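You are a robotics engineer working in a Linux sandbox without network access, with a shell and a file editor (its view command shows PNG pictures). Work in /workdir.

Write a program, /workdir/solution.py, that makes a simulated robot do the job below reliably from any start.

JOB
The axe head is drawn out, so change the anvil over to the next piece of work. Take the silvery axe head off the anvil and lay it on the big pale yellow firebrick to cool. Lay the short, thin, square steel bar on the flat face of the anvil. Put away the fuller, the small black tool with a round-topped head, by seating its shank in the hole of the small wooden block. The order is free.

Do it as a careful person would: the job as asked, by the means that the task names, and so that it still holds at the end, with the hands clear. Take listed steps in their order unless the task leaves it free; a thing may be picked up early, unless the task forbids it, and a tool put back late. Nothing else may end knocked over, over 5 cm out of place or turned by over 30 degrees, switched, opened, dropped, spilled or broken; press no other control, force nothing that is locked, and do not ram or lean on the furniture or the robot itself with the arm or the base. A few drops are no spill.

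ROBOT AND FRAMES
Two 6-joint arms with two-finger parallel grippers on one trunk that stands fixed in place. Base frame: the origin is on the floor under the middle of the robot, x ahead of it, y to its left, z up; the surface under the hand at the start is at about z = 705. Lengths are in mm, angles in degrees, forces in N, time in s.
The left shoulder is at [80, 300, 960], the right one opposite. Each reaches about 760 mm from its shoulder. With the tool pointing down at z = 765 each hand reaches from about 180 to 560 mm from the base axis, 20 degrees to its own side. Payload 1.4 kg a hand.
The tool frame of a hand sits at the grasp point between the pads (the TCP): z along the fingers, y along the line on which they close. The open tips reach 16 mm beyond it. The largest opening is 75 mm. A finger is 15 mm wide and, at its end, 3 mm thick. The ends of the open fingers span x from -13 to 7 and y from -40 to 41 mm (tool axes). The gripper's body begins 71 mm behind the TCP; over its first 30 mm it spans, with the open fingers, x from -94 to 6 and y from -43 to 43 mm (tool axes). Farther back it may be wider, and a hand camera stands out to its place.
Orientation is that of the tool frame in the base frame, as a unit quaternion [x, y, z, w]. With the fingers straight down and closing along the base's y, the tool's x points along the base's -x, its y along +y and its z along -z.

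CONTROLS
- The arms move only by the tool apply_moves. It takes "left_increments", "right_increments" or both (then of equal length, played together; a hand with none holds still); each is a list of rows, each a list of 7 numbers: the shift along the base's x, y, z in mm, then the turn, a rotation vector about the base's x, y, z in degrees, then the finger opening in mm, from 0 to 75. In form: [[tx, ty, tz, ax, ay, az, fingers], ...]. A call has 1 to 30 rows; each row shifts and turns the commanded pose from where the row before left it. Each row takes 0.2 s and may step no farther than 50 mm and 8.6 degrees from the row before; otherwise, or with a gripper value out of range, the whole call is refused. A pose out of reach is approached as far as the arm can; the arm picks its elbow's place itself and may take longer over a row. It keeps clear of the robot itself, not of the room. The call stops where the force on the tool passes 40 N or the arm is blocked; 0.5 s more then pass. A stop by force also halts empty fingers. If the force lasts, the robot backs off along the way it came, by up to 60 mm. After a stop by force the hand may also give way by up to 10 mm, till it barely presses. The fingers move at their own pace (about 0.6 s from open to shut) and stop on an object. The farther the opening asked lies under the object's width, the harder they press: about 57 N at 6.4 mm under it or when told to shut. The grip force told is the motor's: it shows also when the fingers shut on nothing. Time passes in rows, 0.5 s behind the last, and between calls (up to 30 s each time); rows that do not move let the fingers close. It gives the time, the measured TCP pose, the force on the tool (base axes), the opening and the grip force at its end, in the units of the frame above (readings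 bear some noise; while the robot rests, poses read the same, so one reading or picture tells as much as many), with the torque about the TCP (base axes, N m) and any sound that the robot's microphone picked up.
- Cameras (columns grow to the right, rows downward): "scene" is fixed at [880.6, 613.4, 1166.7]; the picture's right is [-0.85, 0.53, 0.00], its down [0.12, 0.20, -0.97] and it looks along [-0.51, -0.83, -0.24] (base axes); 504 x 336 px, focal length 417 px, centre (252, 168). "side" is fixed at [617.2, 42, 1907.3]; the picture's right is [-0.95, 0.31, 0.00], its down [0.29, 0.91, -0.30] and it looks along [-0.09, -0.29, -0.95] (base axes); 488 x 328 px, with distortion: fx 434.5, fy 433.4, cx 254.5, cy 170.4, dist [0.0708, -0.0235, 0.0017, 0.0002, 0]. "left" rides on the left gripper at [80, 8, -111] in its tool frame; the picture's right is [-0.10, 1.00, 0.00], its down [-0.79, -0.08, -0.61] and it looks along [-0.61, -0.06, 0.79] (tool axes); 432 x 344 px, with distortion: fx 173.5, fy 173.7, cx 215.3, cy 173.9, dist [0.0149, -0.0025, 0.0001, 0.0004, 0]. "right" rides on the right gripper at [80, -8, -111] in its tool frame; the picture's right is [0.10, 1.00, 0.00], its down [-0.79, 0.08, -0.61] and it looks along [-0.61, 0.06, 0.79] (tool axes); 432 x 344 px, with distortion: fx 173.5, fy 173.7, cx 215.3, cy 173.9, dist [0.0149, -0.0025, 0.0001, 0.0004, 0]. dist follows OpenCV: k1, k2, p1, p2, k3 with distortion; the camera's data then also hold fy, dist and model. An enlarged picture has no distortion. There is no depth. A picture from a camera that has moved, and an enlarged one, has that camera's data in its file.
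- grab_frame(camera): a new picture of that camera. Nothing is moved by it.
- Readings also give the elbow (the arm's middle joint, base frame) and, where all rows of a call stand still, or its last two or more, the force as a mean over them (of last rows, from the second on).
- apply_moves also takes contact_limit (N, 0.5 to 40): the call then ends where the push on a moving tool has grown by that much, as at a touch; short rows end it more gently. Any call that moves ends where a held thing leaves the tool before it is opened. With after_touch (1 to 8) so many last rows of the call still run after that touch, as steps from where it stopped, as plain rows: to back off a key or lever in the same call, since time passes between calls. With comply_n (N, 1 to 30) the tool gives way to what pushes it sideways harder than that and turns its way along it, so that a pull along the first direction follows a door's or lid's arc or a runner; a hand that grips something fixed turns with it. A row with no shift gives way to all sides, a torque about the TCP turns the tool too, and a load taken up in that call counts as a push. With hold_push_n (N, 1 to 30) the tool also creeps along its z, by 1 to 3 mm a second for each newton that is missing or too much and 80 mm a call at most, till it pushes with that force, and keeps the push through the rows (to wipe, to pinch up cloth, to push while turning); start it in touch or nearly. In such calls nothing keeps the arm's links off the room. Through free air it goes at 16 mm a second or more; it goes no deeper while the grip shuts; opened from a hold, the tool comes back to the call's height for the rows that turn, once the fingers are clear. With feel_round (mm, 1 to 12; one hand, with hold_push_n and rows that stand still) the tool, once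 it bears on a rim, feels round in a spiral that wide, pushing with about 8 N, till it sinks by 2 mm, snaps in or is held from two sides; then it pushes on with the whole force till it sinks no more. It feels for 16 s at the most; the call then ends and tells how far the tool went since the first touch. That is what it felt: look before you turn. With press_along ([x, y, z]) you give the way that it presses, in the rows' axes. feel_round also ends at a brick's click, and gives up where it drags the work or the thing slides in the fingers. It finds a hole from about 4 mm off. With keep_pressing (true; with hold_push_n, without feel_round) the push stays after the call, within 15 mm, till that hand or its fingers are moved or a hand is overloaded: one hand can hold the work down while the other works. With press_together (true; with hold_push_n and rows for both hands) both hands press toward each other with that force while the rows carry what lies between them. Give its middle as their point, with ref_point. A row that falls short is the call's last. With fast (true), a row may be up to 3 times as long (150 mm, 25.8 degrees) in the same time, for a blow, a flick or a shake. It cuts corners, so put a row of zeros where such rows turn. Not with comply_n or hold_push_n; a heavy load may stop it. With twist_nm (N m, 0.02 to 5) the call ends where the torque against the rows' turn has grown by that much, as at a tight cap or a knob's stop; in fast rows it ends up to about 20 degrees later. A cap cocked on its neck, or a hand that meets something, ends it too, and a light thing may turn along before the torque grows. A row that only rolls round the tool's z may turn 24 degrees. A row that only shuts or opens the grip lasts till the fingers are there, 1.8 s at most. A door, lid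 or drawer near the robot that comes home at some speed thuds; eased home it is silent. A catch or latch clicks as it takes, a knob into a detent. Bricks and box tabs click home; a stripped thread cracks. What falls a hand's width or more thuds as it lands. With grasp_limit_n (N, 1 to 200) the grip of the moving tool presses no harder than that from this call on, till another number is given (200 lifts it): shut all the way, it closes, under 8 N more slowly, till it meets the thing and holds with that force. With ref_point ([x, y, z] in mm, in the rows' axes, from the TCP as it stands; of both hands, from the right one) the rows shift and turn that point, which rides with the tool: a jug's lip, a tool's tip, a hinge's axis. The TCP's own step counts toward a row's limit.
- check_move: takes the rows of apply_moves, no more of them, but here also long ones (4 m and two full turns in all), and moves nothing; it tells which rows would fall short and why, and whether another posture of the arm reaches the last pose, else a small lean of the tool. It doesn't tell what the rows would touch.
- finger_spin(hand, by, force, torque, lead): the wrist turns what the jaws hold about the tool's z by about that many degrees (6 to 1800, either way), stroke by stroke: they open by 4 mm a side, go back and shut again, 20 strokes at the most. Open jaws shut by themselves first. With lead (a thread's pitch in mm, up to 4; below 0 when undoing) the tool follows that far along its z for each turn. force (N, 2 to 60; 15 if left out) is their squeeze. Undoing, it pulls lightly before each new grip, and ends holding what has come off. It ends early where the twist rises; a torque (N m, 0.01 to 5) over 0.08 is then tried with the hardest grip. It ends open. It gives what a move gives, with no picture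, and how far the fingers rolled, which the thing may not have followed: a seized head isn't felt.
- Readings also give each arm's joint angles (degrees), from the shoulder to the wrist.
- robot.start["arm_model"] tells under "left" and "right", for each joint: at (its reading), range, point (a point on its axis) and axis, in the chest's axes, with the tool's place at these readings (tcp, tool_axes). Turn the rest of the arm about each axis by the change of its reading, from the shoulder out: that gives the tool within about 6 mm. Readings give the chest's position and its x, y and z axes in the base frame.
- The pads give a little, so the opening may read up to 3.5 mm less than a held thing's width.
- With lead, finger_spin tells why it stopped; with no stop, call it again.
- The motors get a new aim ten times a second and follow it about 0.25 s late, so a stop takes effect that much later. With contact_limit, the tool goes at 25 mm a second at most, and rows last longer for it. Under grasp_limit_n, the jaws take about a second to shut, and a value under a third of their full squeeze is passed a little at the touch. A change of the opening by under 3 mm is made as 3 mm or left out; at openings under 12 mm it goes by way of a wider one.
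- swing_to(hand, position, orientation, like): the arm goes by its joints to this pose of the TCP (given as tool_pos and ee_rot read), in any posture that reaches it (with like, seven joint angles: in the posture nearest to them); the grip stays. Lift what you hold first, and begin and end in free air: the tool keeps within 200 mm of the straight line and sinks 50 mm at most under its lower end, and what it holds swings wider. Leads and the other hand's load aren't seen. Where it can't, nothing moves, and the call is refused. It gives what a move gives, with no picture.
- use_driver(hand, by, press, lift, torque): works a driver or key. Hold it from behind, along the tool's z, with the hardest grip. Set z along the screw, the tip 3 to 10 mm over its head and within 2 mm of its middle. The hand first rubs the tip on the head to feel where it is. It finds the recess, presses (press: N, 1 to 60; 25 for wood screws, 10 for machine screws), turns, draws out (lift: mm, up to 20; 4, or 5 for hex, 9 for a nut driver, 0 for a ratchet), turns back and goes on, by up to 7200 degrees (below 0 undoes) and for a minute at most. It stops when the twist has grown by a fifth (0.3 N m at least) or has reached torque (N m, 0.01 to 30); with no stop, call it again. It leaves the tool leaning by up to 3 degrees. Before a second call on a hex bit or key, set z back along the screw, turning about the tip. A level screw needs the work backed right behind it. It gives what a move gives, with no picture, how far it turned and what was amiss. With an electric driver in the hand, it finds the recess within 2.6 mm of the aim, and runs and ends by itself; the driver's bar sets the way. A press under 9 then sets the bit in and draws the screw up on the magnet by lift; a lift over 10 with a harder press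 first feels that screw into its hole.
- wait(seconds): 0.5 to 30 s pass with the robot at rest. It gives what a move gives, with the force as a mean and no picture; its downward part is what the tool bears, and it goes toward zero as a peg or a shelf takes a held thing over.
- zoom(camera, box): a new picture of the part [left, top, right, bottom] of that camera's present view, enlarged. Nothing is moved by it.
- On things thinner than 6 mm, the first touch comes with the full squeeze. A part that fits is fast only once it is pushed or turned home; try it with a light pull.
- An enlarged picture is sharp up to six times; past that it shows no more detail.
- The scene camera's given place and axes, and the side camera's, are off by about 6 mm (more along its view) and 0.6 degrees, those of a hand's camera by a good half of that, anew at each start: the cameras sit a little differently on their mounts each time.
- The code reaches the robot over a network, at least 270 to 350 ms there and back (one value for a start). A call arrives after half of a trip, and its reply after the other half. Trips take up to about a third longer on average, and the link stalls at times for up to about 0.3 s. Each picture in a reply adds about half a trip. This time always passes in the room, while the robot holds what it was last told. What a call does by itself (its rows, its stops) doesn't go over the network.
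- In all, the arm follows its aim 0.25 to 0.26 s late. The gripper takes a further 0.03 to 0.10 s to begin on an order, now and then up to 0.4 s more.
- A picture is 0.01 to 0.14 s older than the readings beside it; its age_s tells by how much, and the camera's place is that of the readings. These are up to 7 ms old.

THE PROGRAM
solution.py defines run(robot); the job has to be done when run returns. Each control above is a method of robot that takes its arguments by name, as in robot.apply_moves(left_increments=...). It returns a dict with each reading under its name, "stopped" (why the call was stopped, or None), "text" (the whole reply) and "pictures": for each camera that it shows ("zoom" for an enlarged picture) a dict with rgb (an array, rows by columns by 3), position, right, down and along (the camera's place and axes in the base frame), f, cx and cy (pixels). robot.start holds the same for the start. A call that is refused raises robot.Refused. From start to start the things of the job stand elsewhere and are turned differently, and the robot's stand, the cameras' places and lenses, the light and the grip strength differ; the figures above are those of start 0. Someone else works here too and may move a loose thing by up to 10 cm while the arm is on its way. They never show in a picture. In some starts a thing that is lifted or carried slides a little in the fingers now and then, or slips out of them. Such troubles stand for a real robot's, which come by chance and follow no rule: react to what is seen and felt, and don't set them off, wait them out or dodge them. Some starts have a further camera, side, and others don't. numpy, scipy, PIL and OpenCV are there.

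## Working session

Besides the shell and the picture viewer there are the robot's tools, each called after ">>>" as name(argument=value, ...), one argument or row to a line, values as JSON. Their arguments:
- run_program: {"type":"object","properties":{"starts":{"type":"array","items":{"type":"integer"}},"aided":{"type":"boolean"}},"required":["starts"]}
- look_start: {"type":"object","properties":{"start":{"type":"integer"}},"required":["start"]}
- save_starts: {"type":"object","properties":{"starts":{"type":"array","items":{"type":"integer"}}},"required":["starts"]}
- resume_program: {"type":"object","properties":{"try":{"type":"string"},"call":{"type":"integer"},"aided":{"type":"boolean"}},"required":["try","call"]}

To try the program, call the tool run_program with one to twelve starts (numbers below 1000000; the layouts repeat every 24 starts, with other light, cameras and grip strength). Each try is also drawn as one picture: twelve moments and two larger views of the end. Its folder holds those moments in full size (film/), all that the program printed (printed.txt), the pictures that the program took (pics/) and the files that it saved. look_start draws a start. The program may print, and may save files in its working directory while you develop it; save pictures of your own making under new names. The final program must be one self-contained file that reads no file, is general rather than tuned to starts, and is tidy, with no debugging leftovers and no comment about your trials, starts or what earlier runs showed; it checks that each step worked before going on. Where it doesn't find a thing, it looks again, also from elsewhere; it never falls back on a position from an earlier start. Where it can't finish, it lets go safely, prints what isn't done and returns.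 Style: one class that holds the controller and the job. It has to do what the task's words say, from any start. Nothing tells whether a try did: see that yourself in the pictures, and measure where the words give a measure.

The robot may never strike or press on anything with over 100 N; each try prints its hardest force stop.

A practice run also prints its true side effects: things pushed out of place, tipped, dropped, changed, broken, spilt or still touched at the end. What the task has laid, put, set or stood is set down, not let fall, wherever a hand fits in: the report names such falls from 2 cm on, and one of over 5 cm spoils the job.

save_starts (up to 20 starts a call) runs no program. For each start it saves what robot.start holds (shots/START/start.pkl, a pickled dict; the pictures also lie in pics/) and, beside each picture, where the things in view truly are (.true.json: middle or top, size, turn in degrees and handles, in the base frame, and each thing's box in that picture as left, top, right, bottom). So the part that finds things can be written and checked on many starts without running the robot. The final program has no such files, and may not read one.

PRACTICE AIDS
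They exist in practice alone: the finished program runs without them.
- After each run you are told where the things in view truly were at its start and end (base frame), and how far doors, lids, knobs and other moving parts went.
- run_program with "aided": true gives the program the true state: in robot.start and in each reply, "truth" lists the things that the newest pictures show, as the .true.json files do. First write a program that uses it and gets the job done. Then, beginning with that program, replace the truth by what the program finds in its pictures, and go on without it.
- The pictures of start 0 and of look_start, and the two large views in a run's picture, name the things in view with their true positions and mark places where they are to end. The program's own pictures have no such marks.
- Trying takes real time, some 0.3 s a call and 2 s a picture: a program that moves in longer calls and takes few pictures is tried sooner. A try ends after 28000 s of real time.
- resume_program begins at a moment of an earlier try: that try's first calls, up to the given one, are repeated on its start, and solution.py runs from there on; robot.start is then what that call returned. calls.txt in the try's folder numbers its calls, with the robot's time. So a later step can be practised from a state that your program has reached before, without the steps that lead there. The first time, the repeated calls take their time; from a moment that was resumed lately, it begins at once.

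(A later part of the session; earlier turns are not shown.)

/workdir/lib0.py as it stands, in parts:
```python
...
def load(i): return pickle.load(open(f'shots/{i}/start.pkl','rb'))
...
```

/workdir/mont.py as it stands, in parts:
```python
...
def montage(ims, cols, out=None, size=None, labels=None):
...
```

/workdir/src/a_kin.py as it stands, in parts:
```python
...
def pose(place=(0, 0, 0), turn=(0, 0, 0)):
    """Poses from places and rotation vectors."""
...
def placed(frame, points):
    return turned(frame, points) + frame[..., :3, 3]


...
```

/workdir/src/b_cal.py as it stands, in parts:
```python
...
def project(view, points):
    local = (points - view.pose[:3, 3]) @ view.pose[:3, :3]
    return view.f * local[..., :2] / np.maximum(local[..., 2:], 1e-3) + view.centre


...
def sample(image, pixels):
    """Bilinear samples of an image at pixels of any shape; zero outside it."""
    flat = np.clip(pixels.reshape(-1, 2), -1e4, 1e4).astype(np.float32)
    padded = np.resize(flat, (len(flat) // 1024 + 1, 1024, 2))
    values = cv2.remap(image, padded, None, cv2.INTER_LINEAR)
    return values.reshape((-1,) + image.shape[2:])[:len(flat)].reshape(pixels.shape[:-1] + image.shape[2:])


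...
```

View /workdir/pics/a.png

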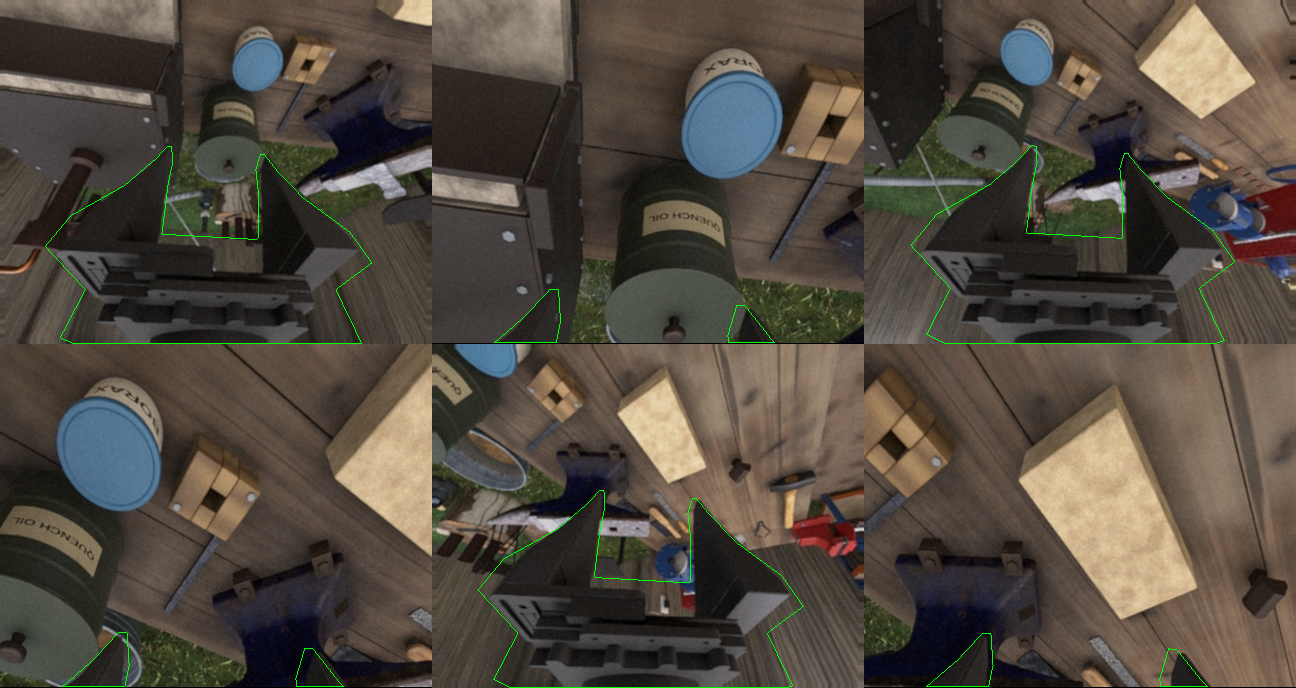

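```bash
cd /workdir && ls && cat src/a_kin.py
```

```text
errmodel.py
exp1.py
exp2.py
exp3.py
geo.py
harness.py
kin.py
lib0.py
mont.py
pics
runs
sfm.py
shots
solution.py
src
start0
t_cal.py
tab.txt
"""Change the anvil over: axe head to the firebrick, bar to the anvil, fuller to its block.

The hand cameras do all the seeing.  Matched features calibrate each arm, the things are found
by fitting their shapes to the pictures, and every grasp and set-down is planned from those fits.
Lengths are in mm and angles in degrees; a pose is a 4 x 4 matrix in the base frame.
"""
from itertools import product
from types import SimpleNamespace as Record

import cv2
import numpy as np
from scipy import ndimage
from scipy.spatial import ConvexHull, cKDTree
from scipy.spatial.transform import Rotation

X, Y, Z = np.eye(3)
JOINTS = [0, 1, 3, 4, 5, 6]
FRICTION_LAG = np.array([0.2, 0.8, 0.8, 0.4, 0.38, 0.33])
LINK_KG = (1.3, 1.0, 0.5, 0.9)


# ---------------------------------------------------------------- geometry

def unit(v):
    return v / np.maximum(np.linalg.norm(v, axis=-1, keepdims=True), 1e-12)


def dot(a, b):
    return (a * b).sum(-1)


def wrap(angle, period=360.0):
    return (angle + period / 2) % period - period / 2


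def pose(place=(0, 0, 0), turn=(0, 0, 0)):
    """Poses from places and rotation vectors."""
    place, turn = np.broadcast_arrays(np.asarray(place, float), np.asarray(turn, float))
    out = np.zeros(place.shape[:-1] + (4, 4))
    matrices = Rotation.from_rotvec(np.radians(turn).reshape(-1, 3)).as_matrix()
    out[..., :3, :3] = matrices.reshape(place.shape + (3,))
    out[..., :3, 3] = place
    out[..., 3, 3] = 1
    return out


def spin(axis, angle, through=(0, 0, 0)):
    """Turns about an axis through a point."""
    out = pose(turn=np.asarray(angle, float)[..., None] * axis)
    out[..., :3, 3] = through - turned(out, through)
    return out


def turned(frame, vectors):
    return (frame[..., :3, :3] @ np.asarray(vectors, float)[..., None])[..., 0]


def placed(frame, points):
    return turned(frame, points) + frame[..., :3, 3]


def inverse(frame):
    out = np.zeros_like(frame)
    out[..., :3, :3] = np.swapaxes(frame[..., :3, :3], -1, -2)
    out[..., :3, 3] = -turned(out, frame[..., :3, 3])
    out[..., 3, 3] = 1
    return out


def turn_between(a, b):
    """Rotation vectors, in base axes, that take poses a to poses b."""
    change = b[..., :3, :3] @ np.swapaxes(a[..., :3, :3], -1, -2)
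    turns = Rotation.from_matrix(change.reshape(-1, 3, 3)).as_rotvec(degrees=True)
    return turns.reshape(change.shape[:-1])


def angle_about(axis, a, b):
    return np.degrees(np.arctan2(dot(axis, np.cross(a, b)), dot(a, b) - dot(a, axis) * dot(b, axis)))


def hand_pose(place, heading, lean, roll=0.0):
    """The tool leaning from straight down toward a heading, then rolled about its own z."""
    return pose(place) @ spin(Z, heading) @ spin(Y, 180 - np.asarray(lean, float)) @ spin(Z, roll)


def between(a, b, step=30.0, turn=6.0):
    """Poses along the straight way from a to b, without a."""
    shift, rotation = b[:3, 3] - a[:3, 3], turn_between(a, b)
    count = max(1, int(np.ceil(max(np.linalg.norm(shift) / step, np.linalg.norm(rotation) / turn))))
    share = np.arange(1, count + 1)[:, None] / count
    out = pose(turn=share * rotation) @ a
    out[:, :3, 3] = a[:3, 3] + share * shift
    return out


# ---------------------------------------------------------------- arm kinematics

def arm_from(start, hand):
    model, chest = start["arm_model"][hand], np.array(start["chest position"])
    arm = Record(name=hand, at=np.array(model["at"])[JOINTS], limits=np.array(model["range"])[JOINTS],
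                 points=np.array(model["point"])[JOINTS] + chest, axes=unit(np.array(model["axis"])[JOINTS]))
    axes = Rotation.from_matrix(np.array(model["tool_axes"]).T).as_rotvec(degrees=True)
    arm.tool = pose(np.array(model["tcp"]) + chest, axes)
    arm.base = arm.points[0]
    arm.wrist = arm.points[4] + arm.axes[4] * dot(arm.points[5] - arm.points[4], arm.axes[4])
    return arm


def forward(arm, q):
    """Tool poses, and the joints' points and axes, for joint angles."""
    frame, points, axes = pose(np.zeros(np.shape(q)[:-1] + (3,))), [], []
    for i in range(6):
        points.append(placed(frame, arm.points[i]))
        axes.append(turned(frame, arm.axes[i]))
        frame = frame @ spin(arm.axes[i], q[..., i] - arm.at[i], arm.points[i])
    return frame @ arm.tool, np.stack(points, -2), np.stack(axes, -2)


def backward(arm, tool):
    """Joint angles (elbow up) for tool poses; the elbow angle goes negative beyond the reach."""
    (a1, a2, _, _, a5, a6), (p1, p2, p3, p4) = arm.axes, arm.points[:4]
    motion = tool @ inverse(arm.tool)
    d1 = angle_about(a1, arm.wrist - p1, placed(motion, arm.wrist) - p1)
    motion = spin(a1, -d1, p1) @ motion
    roll_axis = turned(motion, a6)
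    side = np.degrees(np.arcsin(np.clip(dot(roll_axis, a2), -1, 1)) - np.arcsin(dot(a6, a2)))
    d5 = side * np.sign(dot(np.cross(a5, a6), a2))
    pitch = angle_about(a2, turned(spin(a5, d5), a6), roll_axis)
    d6 = angle_about(a6, a5, turned(inverse(spin(a2, pitch) @ spin(a5, d5)) @ motion, a5))
    span = placed(motion, arm.wrist) - turned(spin(a2, pitch), arm.wrist - p4) - p2
    upper, fore, length = np.linalg.norm(p3 - p2), np.linalg.norm(p4 - p3), np.linalg.norm(span, axis=-1)
    bend = np.degrees(np.arccos(np.clip((length ** 2 - upper ** 2 - fore ** 2) / (2 * upper * fore), -1, 1)))
    d3 = bend - angle_about(a2, p3 - p2, p4 - p3)
    d2 = angle_about(a2, p3 - p2 + turned(spin(a2, d3), p4 - p3), span)
    q = wrap(arm.at + np.stack([d1, d2, d3, pitch - d2 - d3, d5, d6], -1))
    q[..., 2] = arm.at[2] + d3 - np.maximum(length - upper - fore, 0)
    return q


def gravity_torques(arm, q, load):
    """Torques (N m) that the links and a load (kg) at the TCP put on the joints."""
    tool, points, axes = forward(arm, q)
    p = np.moveaxis(points, -2, 0)
    centres = [(p[1] + p[2]) / 2, (p[2] + p[3]) / 2, p[4], p[5] + 50 * tool[..., :3, 2], tool[..., :3, 3]]
    torques = np.zeros(np.shape(q))
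    for centre, kg, last in zip(centres, LINK_KG + (load,), (1, 2, 3, 5, 5)):
        moment = dot(np.cross(centre[..., None, :] - points, -0.0098 * Z), axes)
        torques += np.asarray(kg)[..., None] * moment * (np.arange(6) <= last)
    return torques
```

```bash
cd /workdir && cat src/b_cal.py && cat t_cal.py
```

```text
# ---------------------------------------------------------------- solids

def solid(points):
    """A convex solid: its corners, face planes and the edges with the two faces beside each."""
    hull = ConvexHull(np.asarray(points, float))
    edges = [(*(set(hull.simplices[i]) & set(hull.simplices[j])), i, j)
             for i, others in enumerate(hull.neighbors) for j in others
             if i < j and dot(hull.equations[i, :3], hull.equations[j, :3]) < 0.9995]
    edges = np.array(edges)
    return Record(corners=hull.points[hull.vertices], planes=np.unique(hull.equations.round(5), axis=0),
                  ends=hull.points[edges[:, :2]], sides=hull.equations[edges[:, 2:], :3])


def corners(xs, ys, zs):
    return list(product(xs, ys, zs))


def depth_outside(solids, points):
    """How far points lie outside the nearest of some solids (negative inside)."""
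    return np.min([(points @ s.planes[:, :3].T + s.planes[:, 3]).max(-1) for s in solids], axis=0)


def hidden(solids, eye, points, slack=1.0):
    """Which points are screened from the eye by solids (all in one frame)."""
    out = np.zeros(points.shape[:-1], bool)
    for s in solids:
        height = s.planes[:, :3] @ eye + s.planes[:, 3] + slack
        rate = (points - eye) @ s.planes[:, :3].T
        meet = -height / np.where(np.abs(rate) < 1e-9, 1e-9, rate)
        enter, leave = np.where(rate < 0, meet, 0).max(-1), np.where(rate < 0, 1, meet).min(-1)
        out |= np.maximum(enter, 0) < np.minimum(leave, 1)
    return out


def hand_solids(gap):
    """The gripper in its tool frame: finger tips, finger roots, slides, body and wrist."""
    sections = [(16, -9, 3.5), (-6, -17, 8), (-34, -40, 17), (-58, -90, 33), (-74, -94, 33)]
    parts = [solid([p for z, x, thick in pair for p in corners((x, 7), (side * gap / 2, side * (gap / 2 + thick)), [z])])
             for pair in zip(sections, sections[1:]) for side in (-1, 1)]
    return parts + [solid(corners((-94, 8), (-46, 46), (-101, -66))), solid(corners((-80, -8), (-36, 36), (-200, -101)))]


# ---------------------------------------------------------------- pictures

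def view_from(picture, camera):
    """A pinhole view; its pose (right, down, along) is filled in by the calibration."""
    rgb, f, centre = picture["rgb"], float(picture["f"]), np.array([picture["cx"], picture["cy"]], float)
    if picture.get("dist") is not None:
        lens = np.array([[f, 0, centre[0]], [0, f, centre[1]], [0, 0, 1]])
        real = lens.copy()
        real[1, 1] = picture.get("fy", f)
        maps = cv2.initUndistortRectifyMap(real, np.array(picture["dist"], float), None, lens, rgb.shape[1::-1], cv2.CV_32FC1)
        rgb = cv2.remap(rgb, *maps, cv2.INTER_CUBIC, borderMode=cv2.BORDER_REPLICATE)
    return Record(rgb=rgb, f=f, centre=centre, size=np.array(rgb.shape[1::-1]), pose=camera)


def reported_camera(picture):
    axes = np.column_stack([picture[k] for k in ("right", "down", "along")])
    return pose(picture["position"], Rotation.from_matrix(axes).as_rotvec(degrees=True))


def project(view, points):
    local = (points - view.pose[:3, 3]) @ view.pose[:3, :3]
    return view.f * local[..., :2] / np.maximum(local[..., 2:], 1e-3) + view.centre


def sight_lines(view, pixels):
    """Unit rays through pixels, in the camera's axes."""
    return unit(np.concatenate([(pixels - view.centre) / view.f, np.ones(pixels.shape[:-1] + (1,))], -1))


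def sample(image, pixels):
    """Bilinear samples of an image at pixels of any shape; zero outside it."""
    flat = np.clip(pixels.reshape(-1, 2), -1e4, 1e4).astype(np.float32)
    padded = np.resize(flat, (len(flat) // 1024 + 1, 1024, 2))
    values = cv2.remap(image, padded, None, cv2.INTER_LINEAR)
    return values.reshape((-1,) + image.shape[2:])[:len(flat)].reshape(pixels.shape[:-1] + image.shape[2:])


def shadow_of(view, solids, frame):
    """The pixels that solids cover."""
    mask = np.zeros(view.rgb.shape[:2], np.uint8)
    for s in solids:
        points = placed(frame, s.corners)
        if ((points - view.pose[:3, 3]) @ view.pose[:3, 2]).min() > 5:
            cv2.fillConvexPoly(mask, cv2.convexHull(np.int32(project(view, points) * 8)), 1, shift=3)
    return mask


def find_features(view):
    grey = np.uint8(255 * (cv2.cvtColor(view.rgb, cv2.COLOR_RGB2GRAY) / 255) ** 0.6)
    sift = cv2.SIFT_create(900, contrastThreshold=0.008, edgeThreshold=8, enable_precise_upscale=True)
    spots, marks = sift.detectAndCompute(grey, np.uint8(view.clear > 0.5))
    if len(spots) < 2:
        return np.zeros((0, 3)), np.zeros((0, 128), np.float32)
    return sight_lines(view, np.array([s.pt for s in spots])), np.sqrt(marks / marks.sum(1, keepdims=True))


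def match_features(a, b, gate):
    """Pairs of rays that show the same spot, agreeing with the known poses within a gate (radians)."""
    if min(len(a.rays), len(b.rays)) < 10:
        return np.zeros((0, 2, 3))
    likeness = a.marks @ b.marks.T
    best = likeness.argmax(1)
    second, first = np.sqrt(np.maximum(2 - 2 * np.partition(likeness, -2, axis=1)[:, -2:], 1e-9)).T
    keep = (first < 0.8 * second) & (likeness.argmax(0)[best] == np.arange(len(best)))
    pairs = np.stack([a.rays[keep], b.rays[best[keep]]], 1)
    pairs = pairs[np.abs(match_errors(pairs, a.pose, b.pose, 0)[:, 0]) < gate]
    if len(pairs) < 10:
        return pairs[:0]
    if gate > 0.02:
        flat = pairs[..., :2] / pairs[..., 2:]
        _, good = cv2.findEssentialMat(flat[:, 0].copy(), flat[:, 1].copy(), np.eye(3), cv2.USAC_MAGSAC, 0.999, 0.006)
        pairs = pairs[:0] if good is None or good.sum() < 10 else pairs[good.ravel() > 0]
    return pairs[::len(pairs) // 120 + 1]


def match_errors(pairs, a, b, bench):
    """Per pair of rays, the angle by which they miss each other and by which they miss the bench top."""
    ray_a, ray_b, eye_a, eye_b = turned(a, pairs[:, 0]), turned(b, pairs[:, 1]), a[..., :3, 3], b[..., :3, 3]
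    normal_a, normal_b = np.cross(ray_a, unit(eye_b - eye_a)), np.cross(ray_b, unit(eye_b - eye_a))
    miss = dot(normal_a, ray_b) / np.sqrt(dot(normal_a, normal_a) + dot(normal_b, normal_b) + 1e-9)
    on_bench = eye_a + ray_a * ((bench - eye_a[..., 2]) / np.minimum(ray_a[:, 2], -1e-3))[:, None]
    return np.stack([miss, 0.7 * dot(unit(on_bench - eye_b), np.cross(unit(normal_b), ray_b))], -1)


def triangulate(pairs, a, b):
    """The points where pairs of rays meet, and the sines of the angles between them."""
    ray_a, ray_b, line = turned(a, pairs[:, 0]), turned(b, pairs[:, 1]), b[..., :3, 3] - a[..., :3, 3]
    normal = np.cross(ray_a, ray_b)
    reach = dot(np.cross(line, ray_b), normal) / np.maximum(dot(normal, normal), 1e-9)
    return a[..., :3, 3] + ray_a * reach[:, None], np.sqrt(dot(normal, normal)) * (reach > 0)


# ---------------------------------------------------------------- arm calibration

# joint offsets, joint sag per N m, joint play, camera shift, camera turn, bench height
ERROR_SPREAD = np.array([0.3, 1.5, 2, 2.5, 2.5, 2.5] + [1e-3, 0.06, 0.1, 0.4, 0.4, 0.4] + [1e-3] * 6
                        + [3.5] * 3 + [0.35] * 3 + [5.0])
STATION_SPREAD = 0.15
BENCH_Z = 705.0


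def joint_errors(arm, q, load):
    """True minus read joint angles."""
    torques = gravity_torques(arm, q, load)
    return arm.error[:6] + arm.error[6:12] * torques + arm.error[12:18] * np.tanh(torques / 0.2)


def station_cameras(arm):
    """True camera poses at the arm's picture stations, and how each joint would move them."""
    q, load, slack, mount = (np.array([getattr(s, k) for s in arm.stations]) for k in ("q", "load", "slack", "mount"))
    tool, points, axes = forward(arm, q + joint_errors(arm, q, load) + slack)
    cameras = tool @ mount @ pose(arm.error[18:21], arm.error[21:24])
    by_joint = np.concatenate([np.cross(np.radians(axes), cameras[:, None, :3, 3] - points), axes], -1)
    return cameras, np.swapaxes(by_joint, 1, 2), gravity_torques(arm, q, load)


def calibrate(arm, scales):
    """Adjust the arm's errors till the matched features meet, at shrinking robust scales (radians)."""
    count, known = len(arm.stations), len(ERROR_SPREAD)
    weight = np.concatenate([ERROR_SPREAD, np.full(6 * count, STATION_SPREAD)]) ** -2.0
    first, second = arm.links.T
    for scale in scales if len(arm.pairs) else ():
        cameras, by_joint, torques = station_cameras(arm)
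        bench = BENCH_Z + arm.error[-1]
        errors = match_errors(arm.pairs, cameras[first], cameras[second], bench)
        slopes = np.zeros(errors.shape + (13,))
        for k, step in enumerate(np.eye(6) * 1e-3):
            moved = pose(turn=step[3:]) @ cameras
            moved[:, :3, 3] = cameras[:, :3, 3] + step[:3]
            slopes[..., k] = match_errors(arm.pairs, moved[first], cameras[second], bench)
            slopes[..., 6 + k] = match_errors(arm.pairs, cameras[first], moved[second], bench)
        slopes[..., 12] = match_errors(arm.pairs, cameras[first], cameras[second], bench + 1e-3)
        slopes = (slopes - errors[..., None]) * 1e3
        trust = 0.25 / (scale * (1 + (errors / scale / 1.5) ** 2)) ** 2
        trust[:, 1] *= (np.abs(errors[:, 0]) < 3 * scale) * (scale < 0.005)
        columns = np.column_stack([6 * first[:, None] + np.arange(6), 6 * second[:, None] + np.arange(6),
                                   np.full(len(first), 6 * count)])
        size = 6 * count + 1
        normal = np.bincount((columns[:, :, None] * size + columns[:, None]).ravel(),
                             np.einsum("nr,nri,nrj->nij", trust, slopes, slopes).ravel(), size * size).reshape(size, size)
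        pull = np.bincount(columns.ravel(), np.einsum("nr,nri->ni", trust * errors, slopes).ravel(), size)
        chain = np.zeros((size, known + 6 * count))
        chain[-1, known - 1] = 1
        for i, (camera, joints, torque) in enumerate(zip(cameras, by_joint, torques)):
            rows = slice(6 * i, 6 * i + 6)
            chain[rows, :18] = np.hstack([joints, joints * torque, joints * np.tanh(torque / 0.2)])
            chain[rows, 18:24] = np.kron(np.eye(2), camera[:3, :3])
            chain[rows, known + 6 * i:known + 6 * i + 6] = joints
        state = np.concatenate([arm.error] + [s.slack for s in arm.stations])
        state -= np.linalg.solve(chain.T @ normal @ chain + np.diag(weight), chain.T @ pull + weight * state)
        arm.error = state[:known]
        for station, slack in zip(arm.stations, state[known:].reshape(-1, 6)):
            station.slack = slack
    for station, camera in zip(arm.stations, station_cameras(arm)[0]):
        for view in station.views:
            view.pose = camera

import pickle,sys,time
exec(open('src/a_kin.py').read()); exec(open('src/b_cal.py').read())
np.set_printoptions(precision=2,suppress=True,linewidth=190)
def build(name,hand='right',verbose=True):
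    D=pickle.load(open(f'runs/{name}/log.pkl','rb')); arm=arm_from(D['start'],hand)
    arm.error=np.zeros(len(ERROR_SPREAD)); arm.stations=[]; arm.views=[]; pairs=[];links=[]; t=None
    for p in D['log']:
        if p['cam']!=hand or p['tag'].startswith('gap'): continue
        rd=p['read']; q=np.array(rd[hand+'_joint angles'])[JOINTS]; cam=reported_camera(p)
        if rd['time_s']!=t:
            t=rd['time_s']; arm.stations.append(Record(q=q,load=0.,slack=np.zeros(6),mount=inverse(forward(arm,q)[0])@cam,views=[],tag=p['tag']))
        v=view_from(p,cam); v.station=len(arm.stations)-1; v.tag=p['tag']; v.p=p; arm.stations[-1].views.append(v)
        m=shadow_of(v,hand_solids(rd[hand+'_finger_gap']),forward(arm,q)[0]); k=int(v.f*0.035)*2+1
        v.clear=1-cv2.dilate(m,np.ones((k,k))).astype(np.float32); v.m=m
        v.rays,v.marks=find_features(v)
        for o in arm.views:
            if o.station!=v.station:
                pr=match_features(o,v,0.1); pairs.append(pr); links+=[(o.station,v.station)]*len(pr)
        arm.views.append(v)
    arm.pairs=np.concatenate(pairs); arm.links=np.array(links); arm.D=D
    return arm
def report(arm,full=False):
    C=station_cameras(arm)[0]; e=match_errors(arm.pairs,C[arm.links[:,0]],C[arm.links[:,1]],BENCH_Z+arm.error[-1])
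    print(' n',len(e),'med',np.median(abs(e[:,0]))*250,'onbench',np.mean(abs(e[:,1])<0.003),'slack rms',np.sqrt((np.array([s.slack for s in arm.stations])**2).mean(0)))
    print('  off',arm.error[:6],'sag',arm.error[6:12],'play',arm.error[12:18],'\n  cam',arm.error[18:24],'bench',arm.error[-1])
    if full:
        for s in arm.stations: print('   ',s.tag.ljust(8),s.slack,s.q,gravity_torques(arm,s.q,0))
SC=[0.04,0.02,0.01,0.006,0.004,0.003,0.002,0.002,0.0015,0.0015,0.0015]
if __name__=='__main__':
  for name in sys.argv[1:]:
    t0=time.time(); arm=build(name); t1=time.time()
    ERROR_SPREAD[12:18]=1e-3
    calibrate(arm,SC); print(name,t1-t0,time.time()-t1); report(arm,name.startswith('007'))
    ERROR_SPREAD[12:18]=[1e-3,1e-3,1e-3,0.3,0.3,0.3]; calibrate(arm,SC[-6:]); report(arm)
    pickle.dump(arm,open(f'runs/{name}/arm.pkl','wb'))
    from mont import montage
    ims=[]
    for v in arm.views[:6]:
        im=v.rgb[...,::-1].copy(); cv2.drawContours(im,cv2.findContours(v.m,cv2.RETR_LIST,cv2.CHAIN_APPROX_NONE)[0],-1,(0,255,0),1); ims.append(im)
    montage(ims,3,'pics/a.png')
```

```bash
cd /workdir && cat kin.py harness.py lib0.py mont.py && ls runs runs/007_start0 && cat shots/0/pics/*right*.true.json | head -100
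```

```text
import numpy as np
from scipy.spatial.transform import Rotation as Rot
def rot(v): return Rot.from_rotvec(np.asarray(v,float),degrees=True).as_matrix()
def rv(R): return Rot.from_matrix(R).as_rotvec(degrees=True)
DOWN=np.diag([-1.,1,-1])
def tool(head,pitch,roll=0):
    "heading of the lean, lean from vertical, roll about tool z"
    return rot([0,0,head])@rot([0,-pitch,0])@DOWN@rot([0,0,roll])
class Arm:
    J=[0,1,3,4,5,6]
    def __init__(s,start,hand):
        m=start['arm_model'][hand]; c=np.array(start['chest position'])
        s.at=np.array(m['at'])[s.J]; s.rng=np.array(m['range'])[s.J]
        s.pt=np.array(m['point'])[s.J]+c; s.ax=np.array(m['axis'])[s.J]; s.ax/=np.linalg.norm(s.ax,axis=1)[:,None]
        s.p=np.array(m['tcp'])+c; s.R=Rot.from_matrix(np.array(m['tool_axes']).T).as_matrix()
    def fk(s,q,full=False):
        R=np.eye(3); t=np.zeros(3); P=[];A=[]
        for i in range(6):
            P.append(R@s.pt[i]+t); A.append(R@s.ax[i])
            Ri=rot(s.ax[i]*(q[i]-s.at[i]))
            t=t+R@(s.pt[i]-Ri@s.pt[i]); R=R@Ri
        if full: return R@s.p+t,R@s.R,np.array(P),np.array(A)
        return R@s.p+t,R@s.R
    def ik(s,p,R,q=None):
        q=np.array(s.at if q is None else q,float)
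        for it in range(60):
            p0,R0,P,A=s.fk(q,True)
            e=np.r_[p-p0,np.radians(rv(R@R0.T))*200]
            if np.linalg.norm(e)<0.05: break
            J=np.vstack([np.cross(A,p0-P).T,A.T*200])
            d=np.degrees(np.linalg.solve(J.T@J+25*np.eye(6),J.T@e)); d*=min(1,20/np.abs(d).max())
            q=np.clip(q+d,s.rng[:,0],s.rng[:,1])
        return q,np.linalg.norm(e)
import pickle, time
class H:
    def __init__(s,robot):
        s.r=robot; s.last=robot.start; s.arm={h:Arm(robot.start,h) for h in('left','right')}
        s.cmd={h:s.pose(h) for h in s.arm}; s.gap={h:75 for h in s.arm}; s.log=[]
        s.truth={t['name']:t for t in robot.start.get('truth',[])}
    def pose(s,h='right'): return np.array(s.last[h+'_tool_pos']),Rot.from_quat(s.last[h+'_ee_rot']).as_matrix()
    def q(s,h='right'): return np.array(s.last[h+'_joint angles'])[Arm.J]
    def go(s,p,R,gap=None,h='right',step=35,still=1,rel='meas',**kw):
        p0,R0=s.pose(h) if rel=='meas' else s.cmd[h]
        if gap is not None: s.gap[h]=gap
        d=np.array(p,float)-p0; w=rv(R@R0.T)
        n=max(1,int(np.ceil(max(np.linalg.norm(d)/step,np.linalg.norm(w)/7))))
        rows=[list(d/n)+list(w/n)+[s.gap[h]]]*n+[[0]*6+[s.gap[h]]]*still
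        while rows:
            s.last=s.r.apply_moves(**{h+'_increments':[[float(x) for x in r] for r in rows[:30]]},**kw); rows=rows[30:]
            if s.last['stopped']: break
        s.cmd[h]=(np.array(p,float),R)
        pm,Rm=s.pose(h)
        print('go',np.round(p,1),'err',np.round(pm-p,1),np.round(rv(Rm@R.T),1),'q',s.q(h),'F',s.last[h+'_contact_force'],'gap',s.last[h+'_finger_gap'],s.last[h+'_gripper_force'],'t',s.last['time_s'],s.last['stopped'] or '')
        return s.last
    def shot(s,cam='right',box=None,tag=''):
        r=s.r.grab_frame(camera=cam) if box is None else s.r.zoom(camera=cam,box=[int(b) for b in box])
        p=dict(list(r['pictures'].values())[0]); p['cam']=cam; p['tag']=tag; p['box']=box
        p['read']={k:v for k,v in s.last.items() if k not in('pictures','text','arm_model')}
        for t in r.get('truth',[]): s.truth[t['name']]=t
        p['truth']=dict(s.truth)
        s.log.append(p); return p
    def save(s): pickle.dump({'start':s.r.start,'log':s.log},open('log.pkl','wb'))
import pickle, json, glob, numpy as np, cv2
def load(i): return pickle.load(open(f'shots/{i}/start.pkl','rb'))
def pics(s): return s['pictures'] if 'pictures' in s else {k:s[k] for k in ('scene','side','left','right') if k in s}
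def truth(i):
    T={}
    for f in glob.glob(f'shots/{i}/pics/*.true.json'):
        for t in json.load(open(f))['things']: T[t['name']]=t
    return T
import sys, cv2, numpy as np
def montage(ims, cols, out=None, size=None, labels=None):
    ims=[cv2.imread(i) if isinstance(i,str) else i for i in ims]
    ims=[cv2.cvtColor(i,cv2.COLOR_GRAY2BGR) if i.ndim==2 else i for i in ims]
    if size: ims=[cv2.resize(i,size,interpolation=cv2.INTER_AREA if i.shape[1]>size[0] else cv2.INTER_CUBIC) for i in ims]
    h=max(i.shape[0] for i in ims); w=max(i.shape[1] for i in ims)
    rows=(len(ims)+cols-1)//cols
    M=np.zeros((rows*h,cols*w,3),np.uint8)
    for k,i in enumerate(ims):
        r,c=divmod(k,cols); M[r*h:r*h+i.shape[0],c*w:c*w+i.shape[1]]=i
        if labels: cv2.putText(M,str(labels[k]),(c*w+4,r*h+16),0,0.5,(0,255,255),1)
    if out: cv2.imwrite(out,M)
    return M
if __name__=='__main__':
    import os
    montage(sys.argv[3:],int(sys.argv[2]),sys.argv[1],labels=[os.path.basename(f)[:-4] for f in sys.argv[3:]])
runs:
004_start0
005_start1
005_start5
006_start0
006_start1
006_start10
006_start11
006_start12
006_start2
006_start3
006_start4
006_start6
006_start7
006_start8
006_start9
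007_start0

runs/007_start0:
arm.pkl
calls.txt
film
film.png
fric.pkl
log.pkl
pics
printed.txt
solution.py
{"time_s": 0.0, "things": [{"name": "axe head forging", "centre": [712.0, -406.0, 926.0], "size": [164.0, 63.0, 32.0], "yaw": -169.0, "tilt": 0, "foot_top_z": [910.0, 943.0]}, {"name": "yellow firebrick", "centre": [495.0, -212.0, 737.0], "size": [230.0, 114.0, 64.0], "yaw": -135.0, "tilt": 0, "foot_top_z": [705.0, 769.0], "box": [299, 244, 345, 284]}, {"name": "short square bar", "centre": [580.0, -523.0, 711.0], "size": [170.0, 12.0, 12.0], "yaw": -45.0, "tilt": 0, "foot_top_z": [705.0, 717.0]}, {"name": "anvil face", "top": [682.0, -401.0, 920.0], "size": [166.0, 66.0], "yaw": -79.0}, {"name": "bottom fuller", "centre": [537.0, 14.0, 740.0], "size": [40.0, 44.0, 70.0], "yaw": -90.0, "tilt": 0, "foot_top_z": [705.0, 775.0], "box": [357, 250, 387, 277]}, {"name": "hole in the wooden block", "top": [460.0, -460.0, 714.0], "size": [21.0, 21.0], "yaw": -135.0}, {"name": "forge door", "centre": [166.0, -732.0, 887.0], "handles": [[65.0, -772.0, 890.0]], "moves": "turns", "axis": [0.0, 0.0, -1.0], "pivot": [266.0, -625.0, 885.0], "now": 0.0, "shut_open": [0.0, 100.0], "box": [-5, 112, 116, 329]}, {"name": "cross-pein hammer", "centre": [665.0, 326.0, 721.0], "size": [340.0, 115.0, 38.0], "yaw": -135.0, "tilt": 1, "foot_top_z": [697.0, 744.0], "box": [396, 250, 436, 293]}, {"name": "lid", "centre": [385.0, -541.0, 781.0], "size": [96.0, 96.0, 10.0], "yaw": -135.0, "tilt": 0, "foot_top_z": [776.0, 786.0], "box": [164, 216, 211, 239]}, {"name": "borax tub", "centre": [385.0, -541.0, 744.0], "size": [88.0, 88.0, 77.0], "yaw": -135.0, "tilt": 0, "foot_top_z": [705.0, 782.0], "box": [167, 194, 209, 224]}, {"name": "beeswax tin", "centre": [-99.0, -495.0, 716.0], "size": [80.0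, 80.0, 22.0], "yaw": -135.0, "tilt": 0, "foot_top_z": [705.0, 727.0]}, {"name": "ball-pein hammer", "centre": [154.0, -186.0, 717.0], "size": [286.0, 100.0, 30.0], "yaw": -135.0, "tilt": 1, "foot_top_z": [699.0, 736.0], "box": [394, 173, 411, 183]}, {"name": "oil tin lid", "centre": [477.0, -668.0, 910.0], "size": [160.0, 160.0, 31.0], "yaw": -135.0, "tilt": 0, "foot_top_z": [895.0, 926.0], "handles": [[477.0, -668.0, 920.0]], "box": [41, 307, 150, 349]}, {"name": "quench oil tin", "centre": [477.0, -668.0, 800.0], "size": [150.0, 150.0, 190.0], "yaw": -135.0, "tilt": 0, "foot_top_z": [705.0, 895.0], "box": [61, 220, 166, 315]}, {"name": "wax brush", "centre": [-172.0, -557.0, 711.0], "size": [155.0, 30.0, 12.0], "yaw": -50.0, "tilt": 0, "foot_top_z": [705.0, 717.0]}]}
```

View /workdir/start0/pics/000_scene.png

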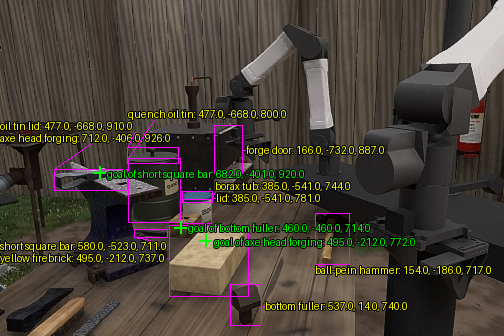

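```bash
cd /workdir && cat > ld.py <<'EOF'
import pickle,sys,time
for f in ('a_kin','b_cal'): exec(open(f'src/{f}.py').read())
np.set_printoptions(precision=2,suppress=True,linewidth=190)
from mont import montage
EOF
python3 - <<'EOF'
exec(open('ld.py').read())
arm=pickle.load(open('runs/007_start0/arm.pkl','rb'))
print([(i,v.tag,int(v.f)) for i,v in enumerate(arm.views)])
montage([v.rgb[::-1,::-1,::-1].copy() for v in arm.views],7,'pics/a.png',size=(280,223),labels=[f'{i} {v.tag}' for i,v in enumerate(arm.views)])
EOF
```

```text
[(0, 's20_-30', 173), (1, 's20_-5', 173), (2, 's20_20', 173), (3, 's0_25', 173), (4, 's0_-15', 173), (5, 'ax0', 173), (6, 'ax0z', 433), (7, 'ax1', 173), (8, 'ax1z', 433), (9, 'ax2', 173), (10, 'ax2z', 435), (11, 'ax3', 173), (12, 'ax3z', 436), (13, 'ax4', 173), (14, 'ax4z', 434), (15, 'ax5', 173), (16, 'ax5z', 347), (17, 'ax6', 173), (18, 'ax6z', 348), (19, 'ax7', 173), (20, 'ax7z', 348), (21, 'ax8', 173), (22, 'ax8z', 348), (23, 'ful1', 173), (24, 'ful1z', 694), (25, 'ful2', 173), (26, 'ful2z', 521), (27, 'ful3', 173), (28, 'ful3z', 521), (29, 'ful4', 173), (30, 'ful4z', 522), (31, 'blk1', 173), (32, 'blk1z', 520), (33, 'blk2', 173), (34, 'blk2z', 434), (35, 'blk3', 173), (36, 'blk3z', 521), (37, 'blk4', 173), (38, 'blk4z', 520), (39, 'bar1', 173), (40, 'bar1z', 348)]
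```

View /workdir/pics/a.png

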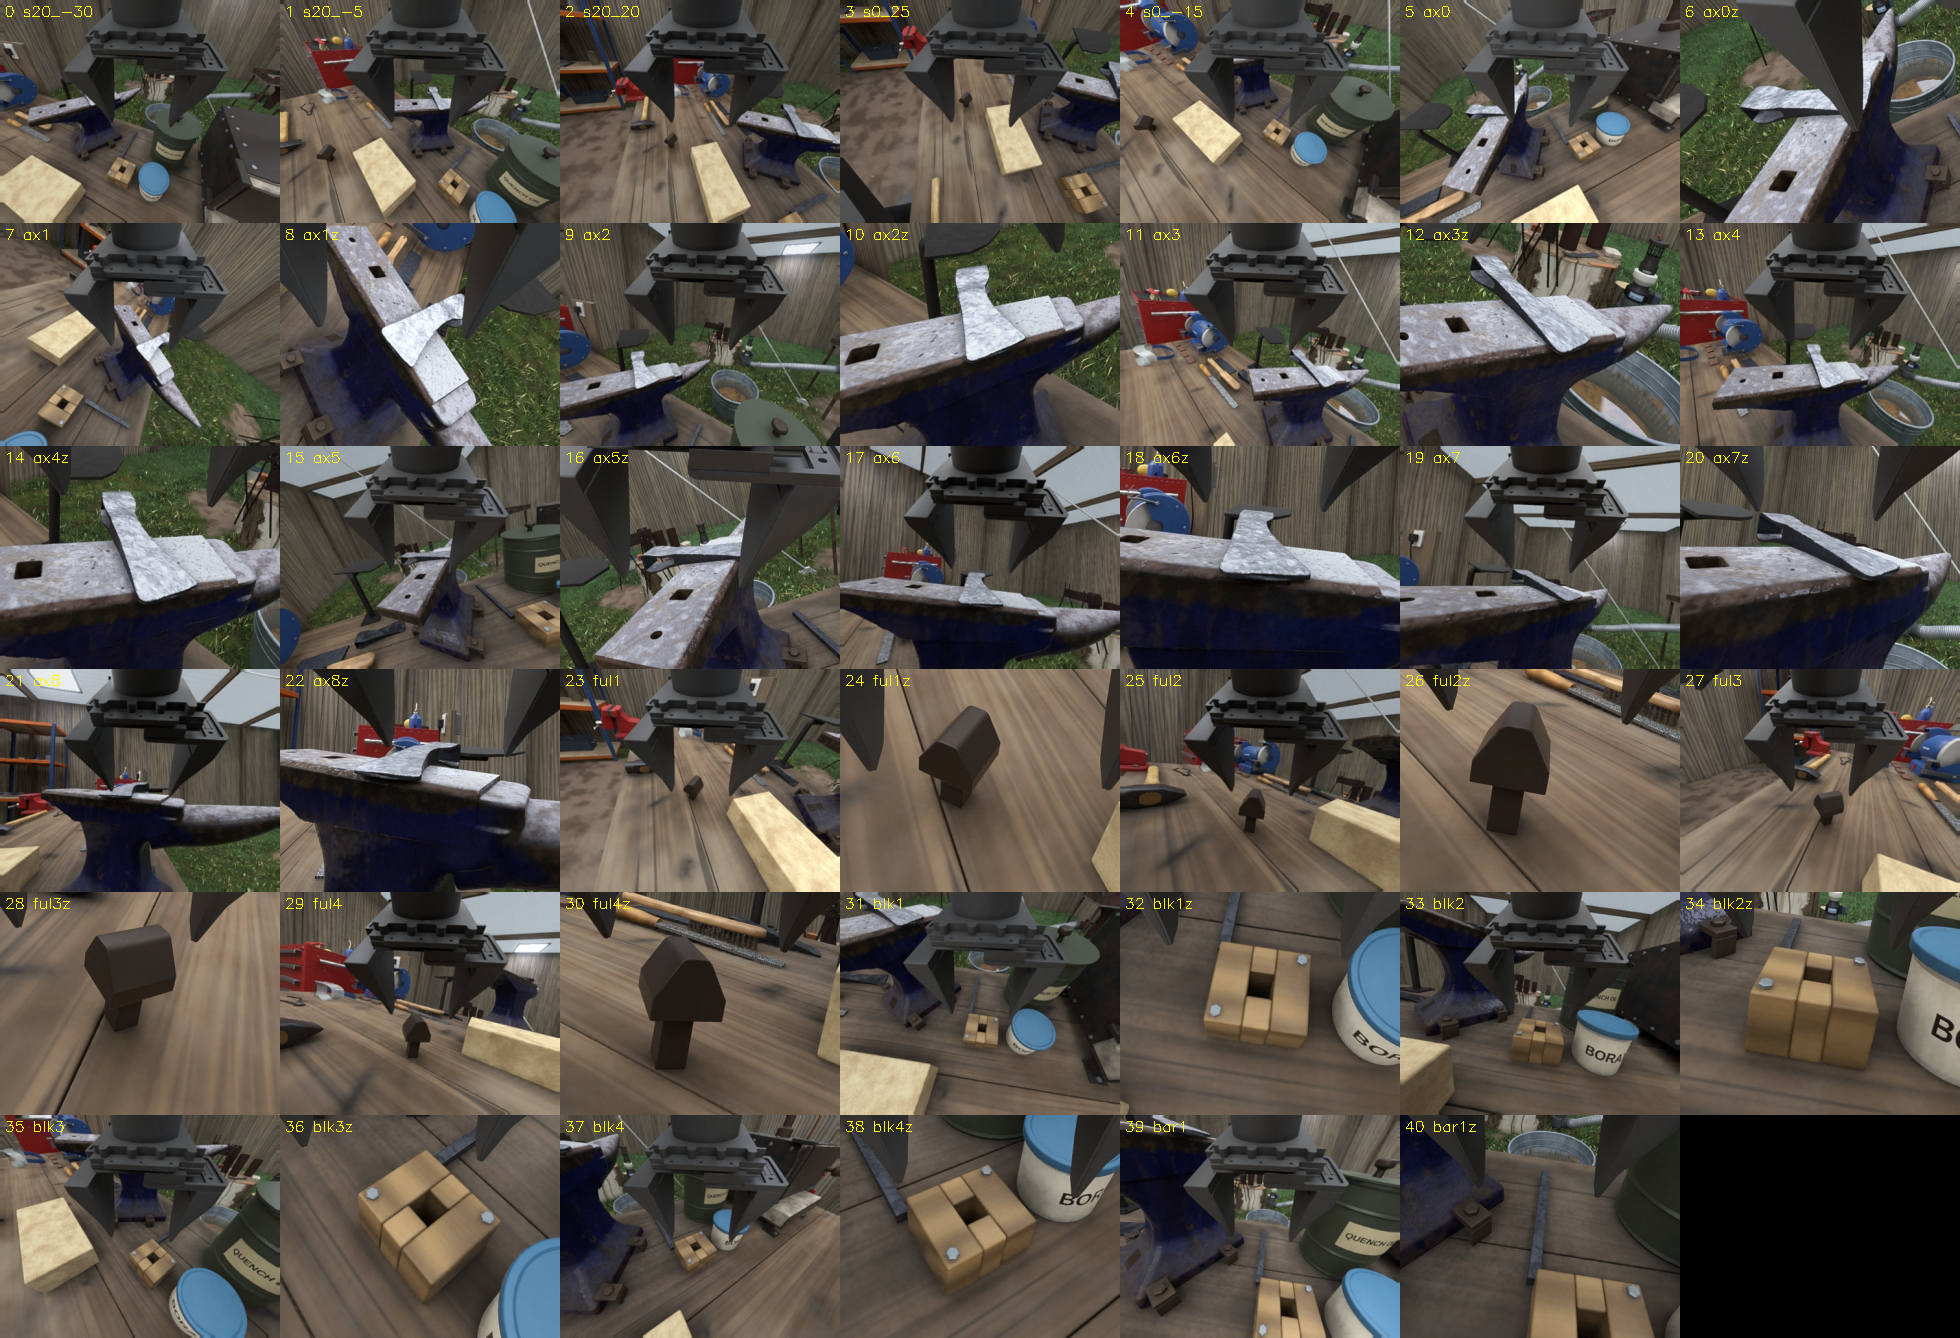

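```bash
cd /workdir && python3 - <<'EOF'
exec(open('ld.py').read())
arm=pickle.load(open('runs/007_start0/arm.pkl','rb'))
# orthophotos of anvil top / axe at true heights, in the axe's frame
def ortho(v,F,xs,ys,z,res):
    gx,gy=np.meshgrid(np.arange(*xs,res),np.arange(ys[1],ys[0],-res)); P=placed(F,np.stack([gx,gy,np.full_like(gx,z)],-1))
    im=sample(v.rgb,project(v,P))[...,::-1].copy()
    for x in range(-300,301,20):
        if xs[0]<x<xs[1]:
            u=int((x-xs[0])/res); cv2.line(im,(u,0),(u,8),(0,255,0),1); cv2.putText(im,str(x),(u-10,20),0,0.35,(0,255,0),1)
    for y in range(-300,301,20):
        if ys[0]<y<ys[1]:
            w=int((ys[1]-y)/res); cv2.line(im,(0,w),(8,w),(0,255,0),1); cv2.putText(im,str(y),(10,w+4),0,0.35,(0,255,0),1)
    return im
F=pose([682,-401,920],[0,0,-79])
ims=[ortho(arm.views[i],F,(-260.,260.),(-70.,130.),0.,0.55) for i in (8,10,12,14,6,5,11,13)]
montage(ims,2,'pics/a.png')
print(arm.error)
EOF
```

```text
[ 0.    1.1  -0.71  3.05  1.93 -2.32  0.    0.07 -0.08  0.33 -0.04 -0.    0.    0.   -0.    0.17  0.02 -0.    0.47  0.78 -3.4   0.07  0.17  0.06 -5.33]
```

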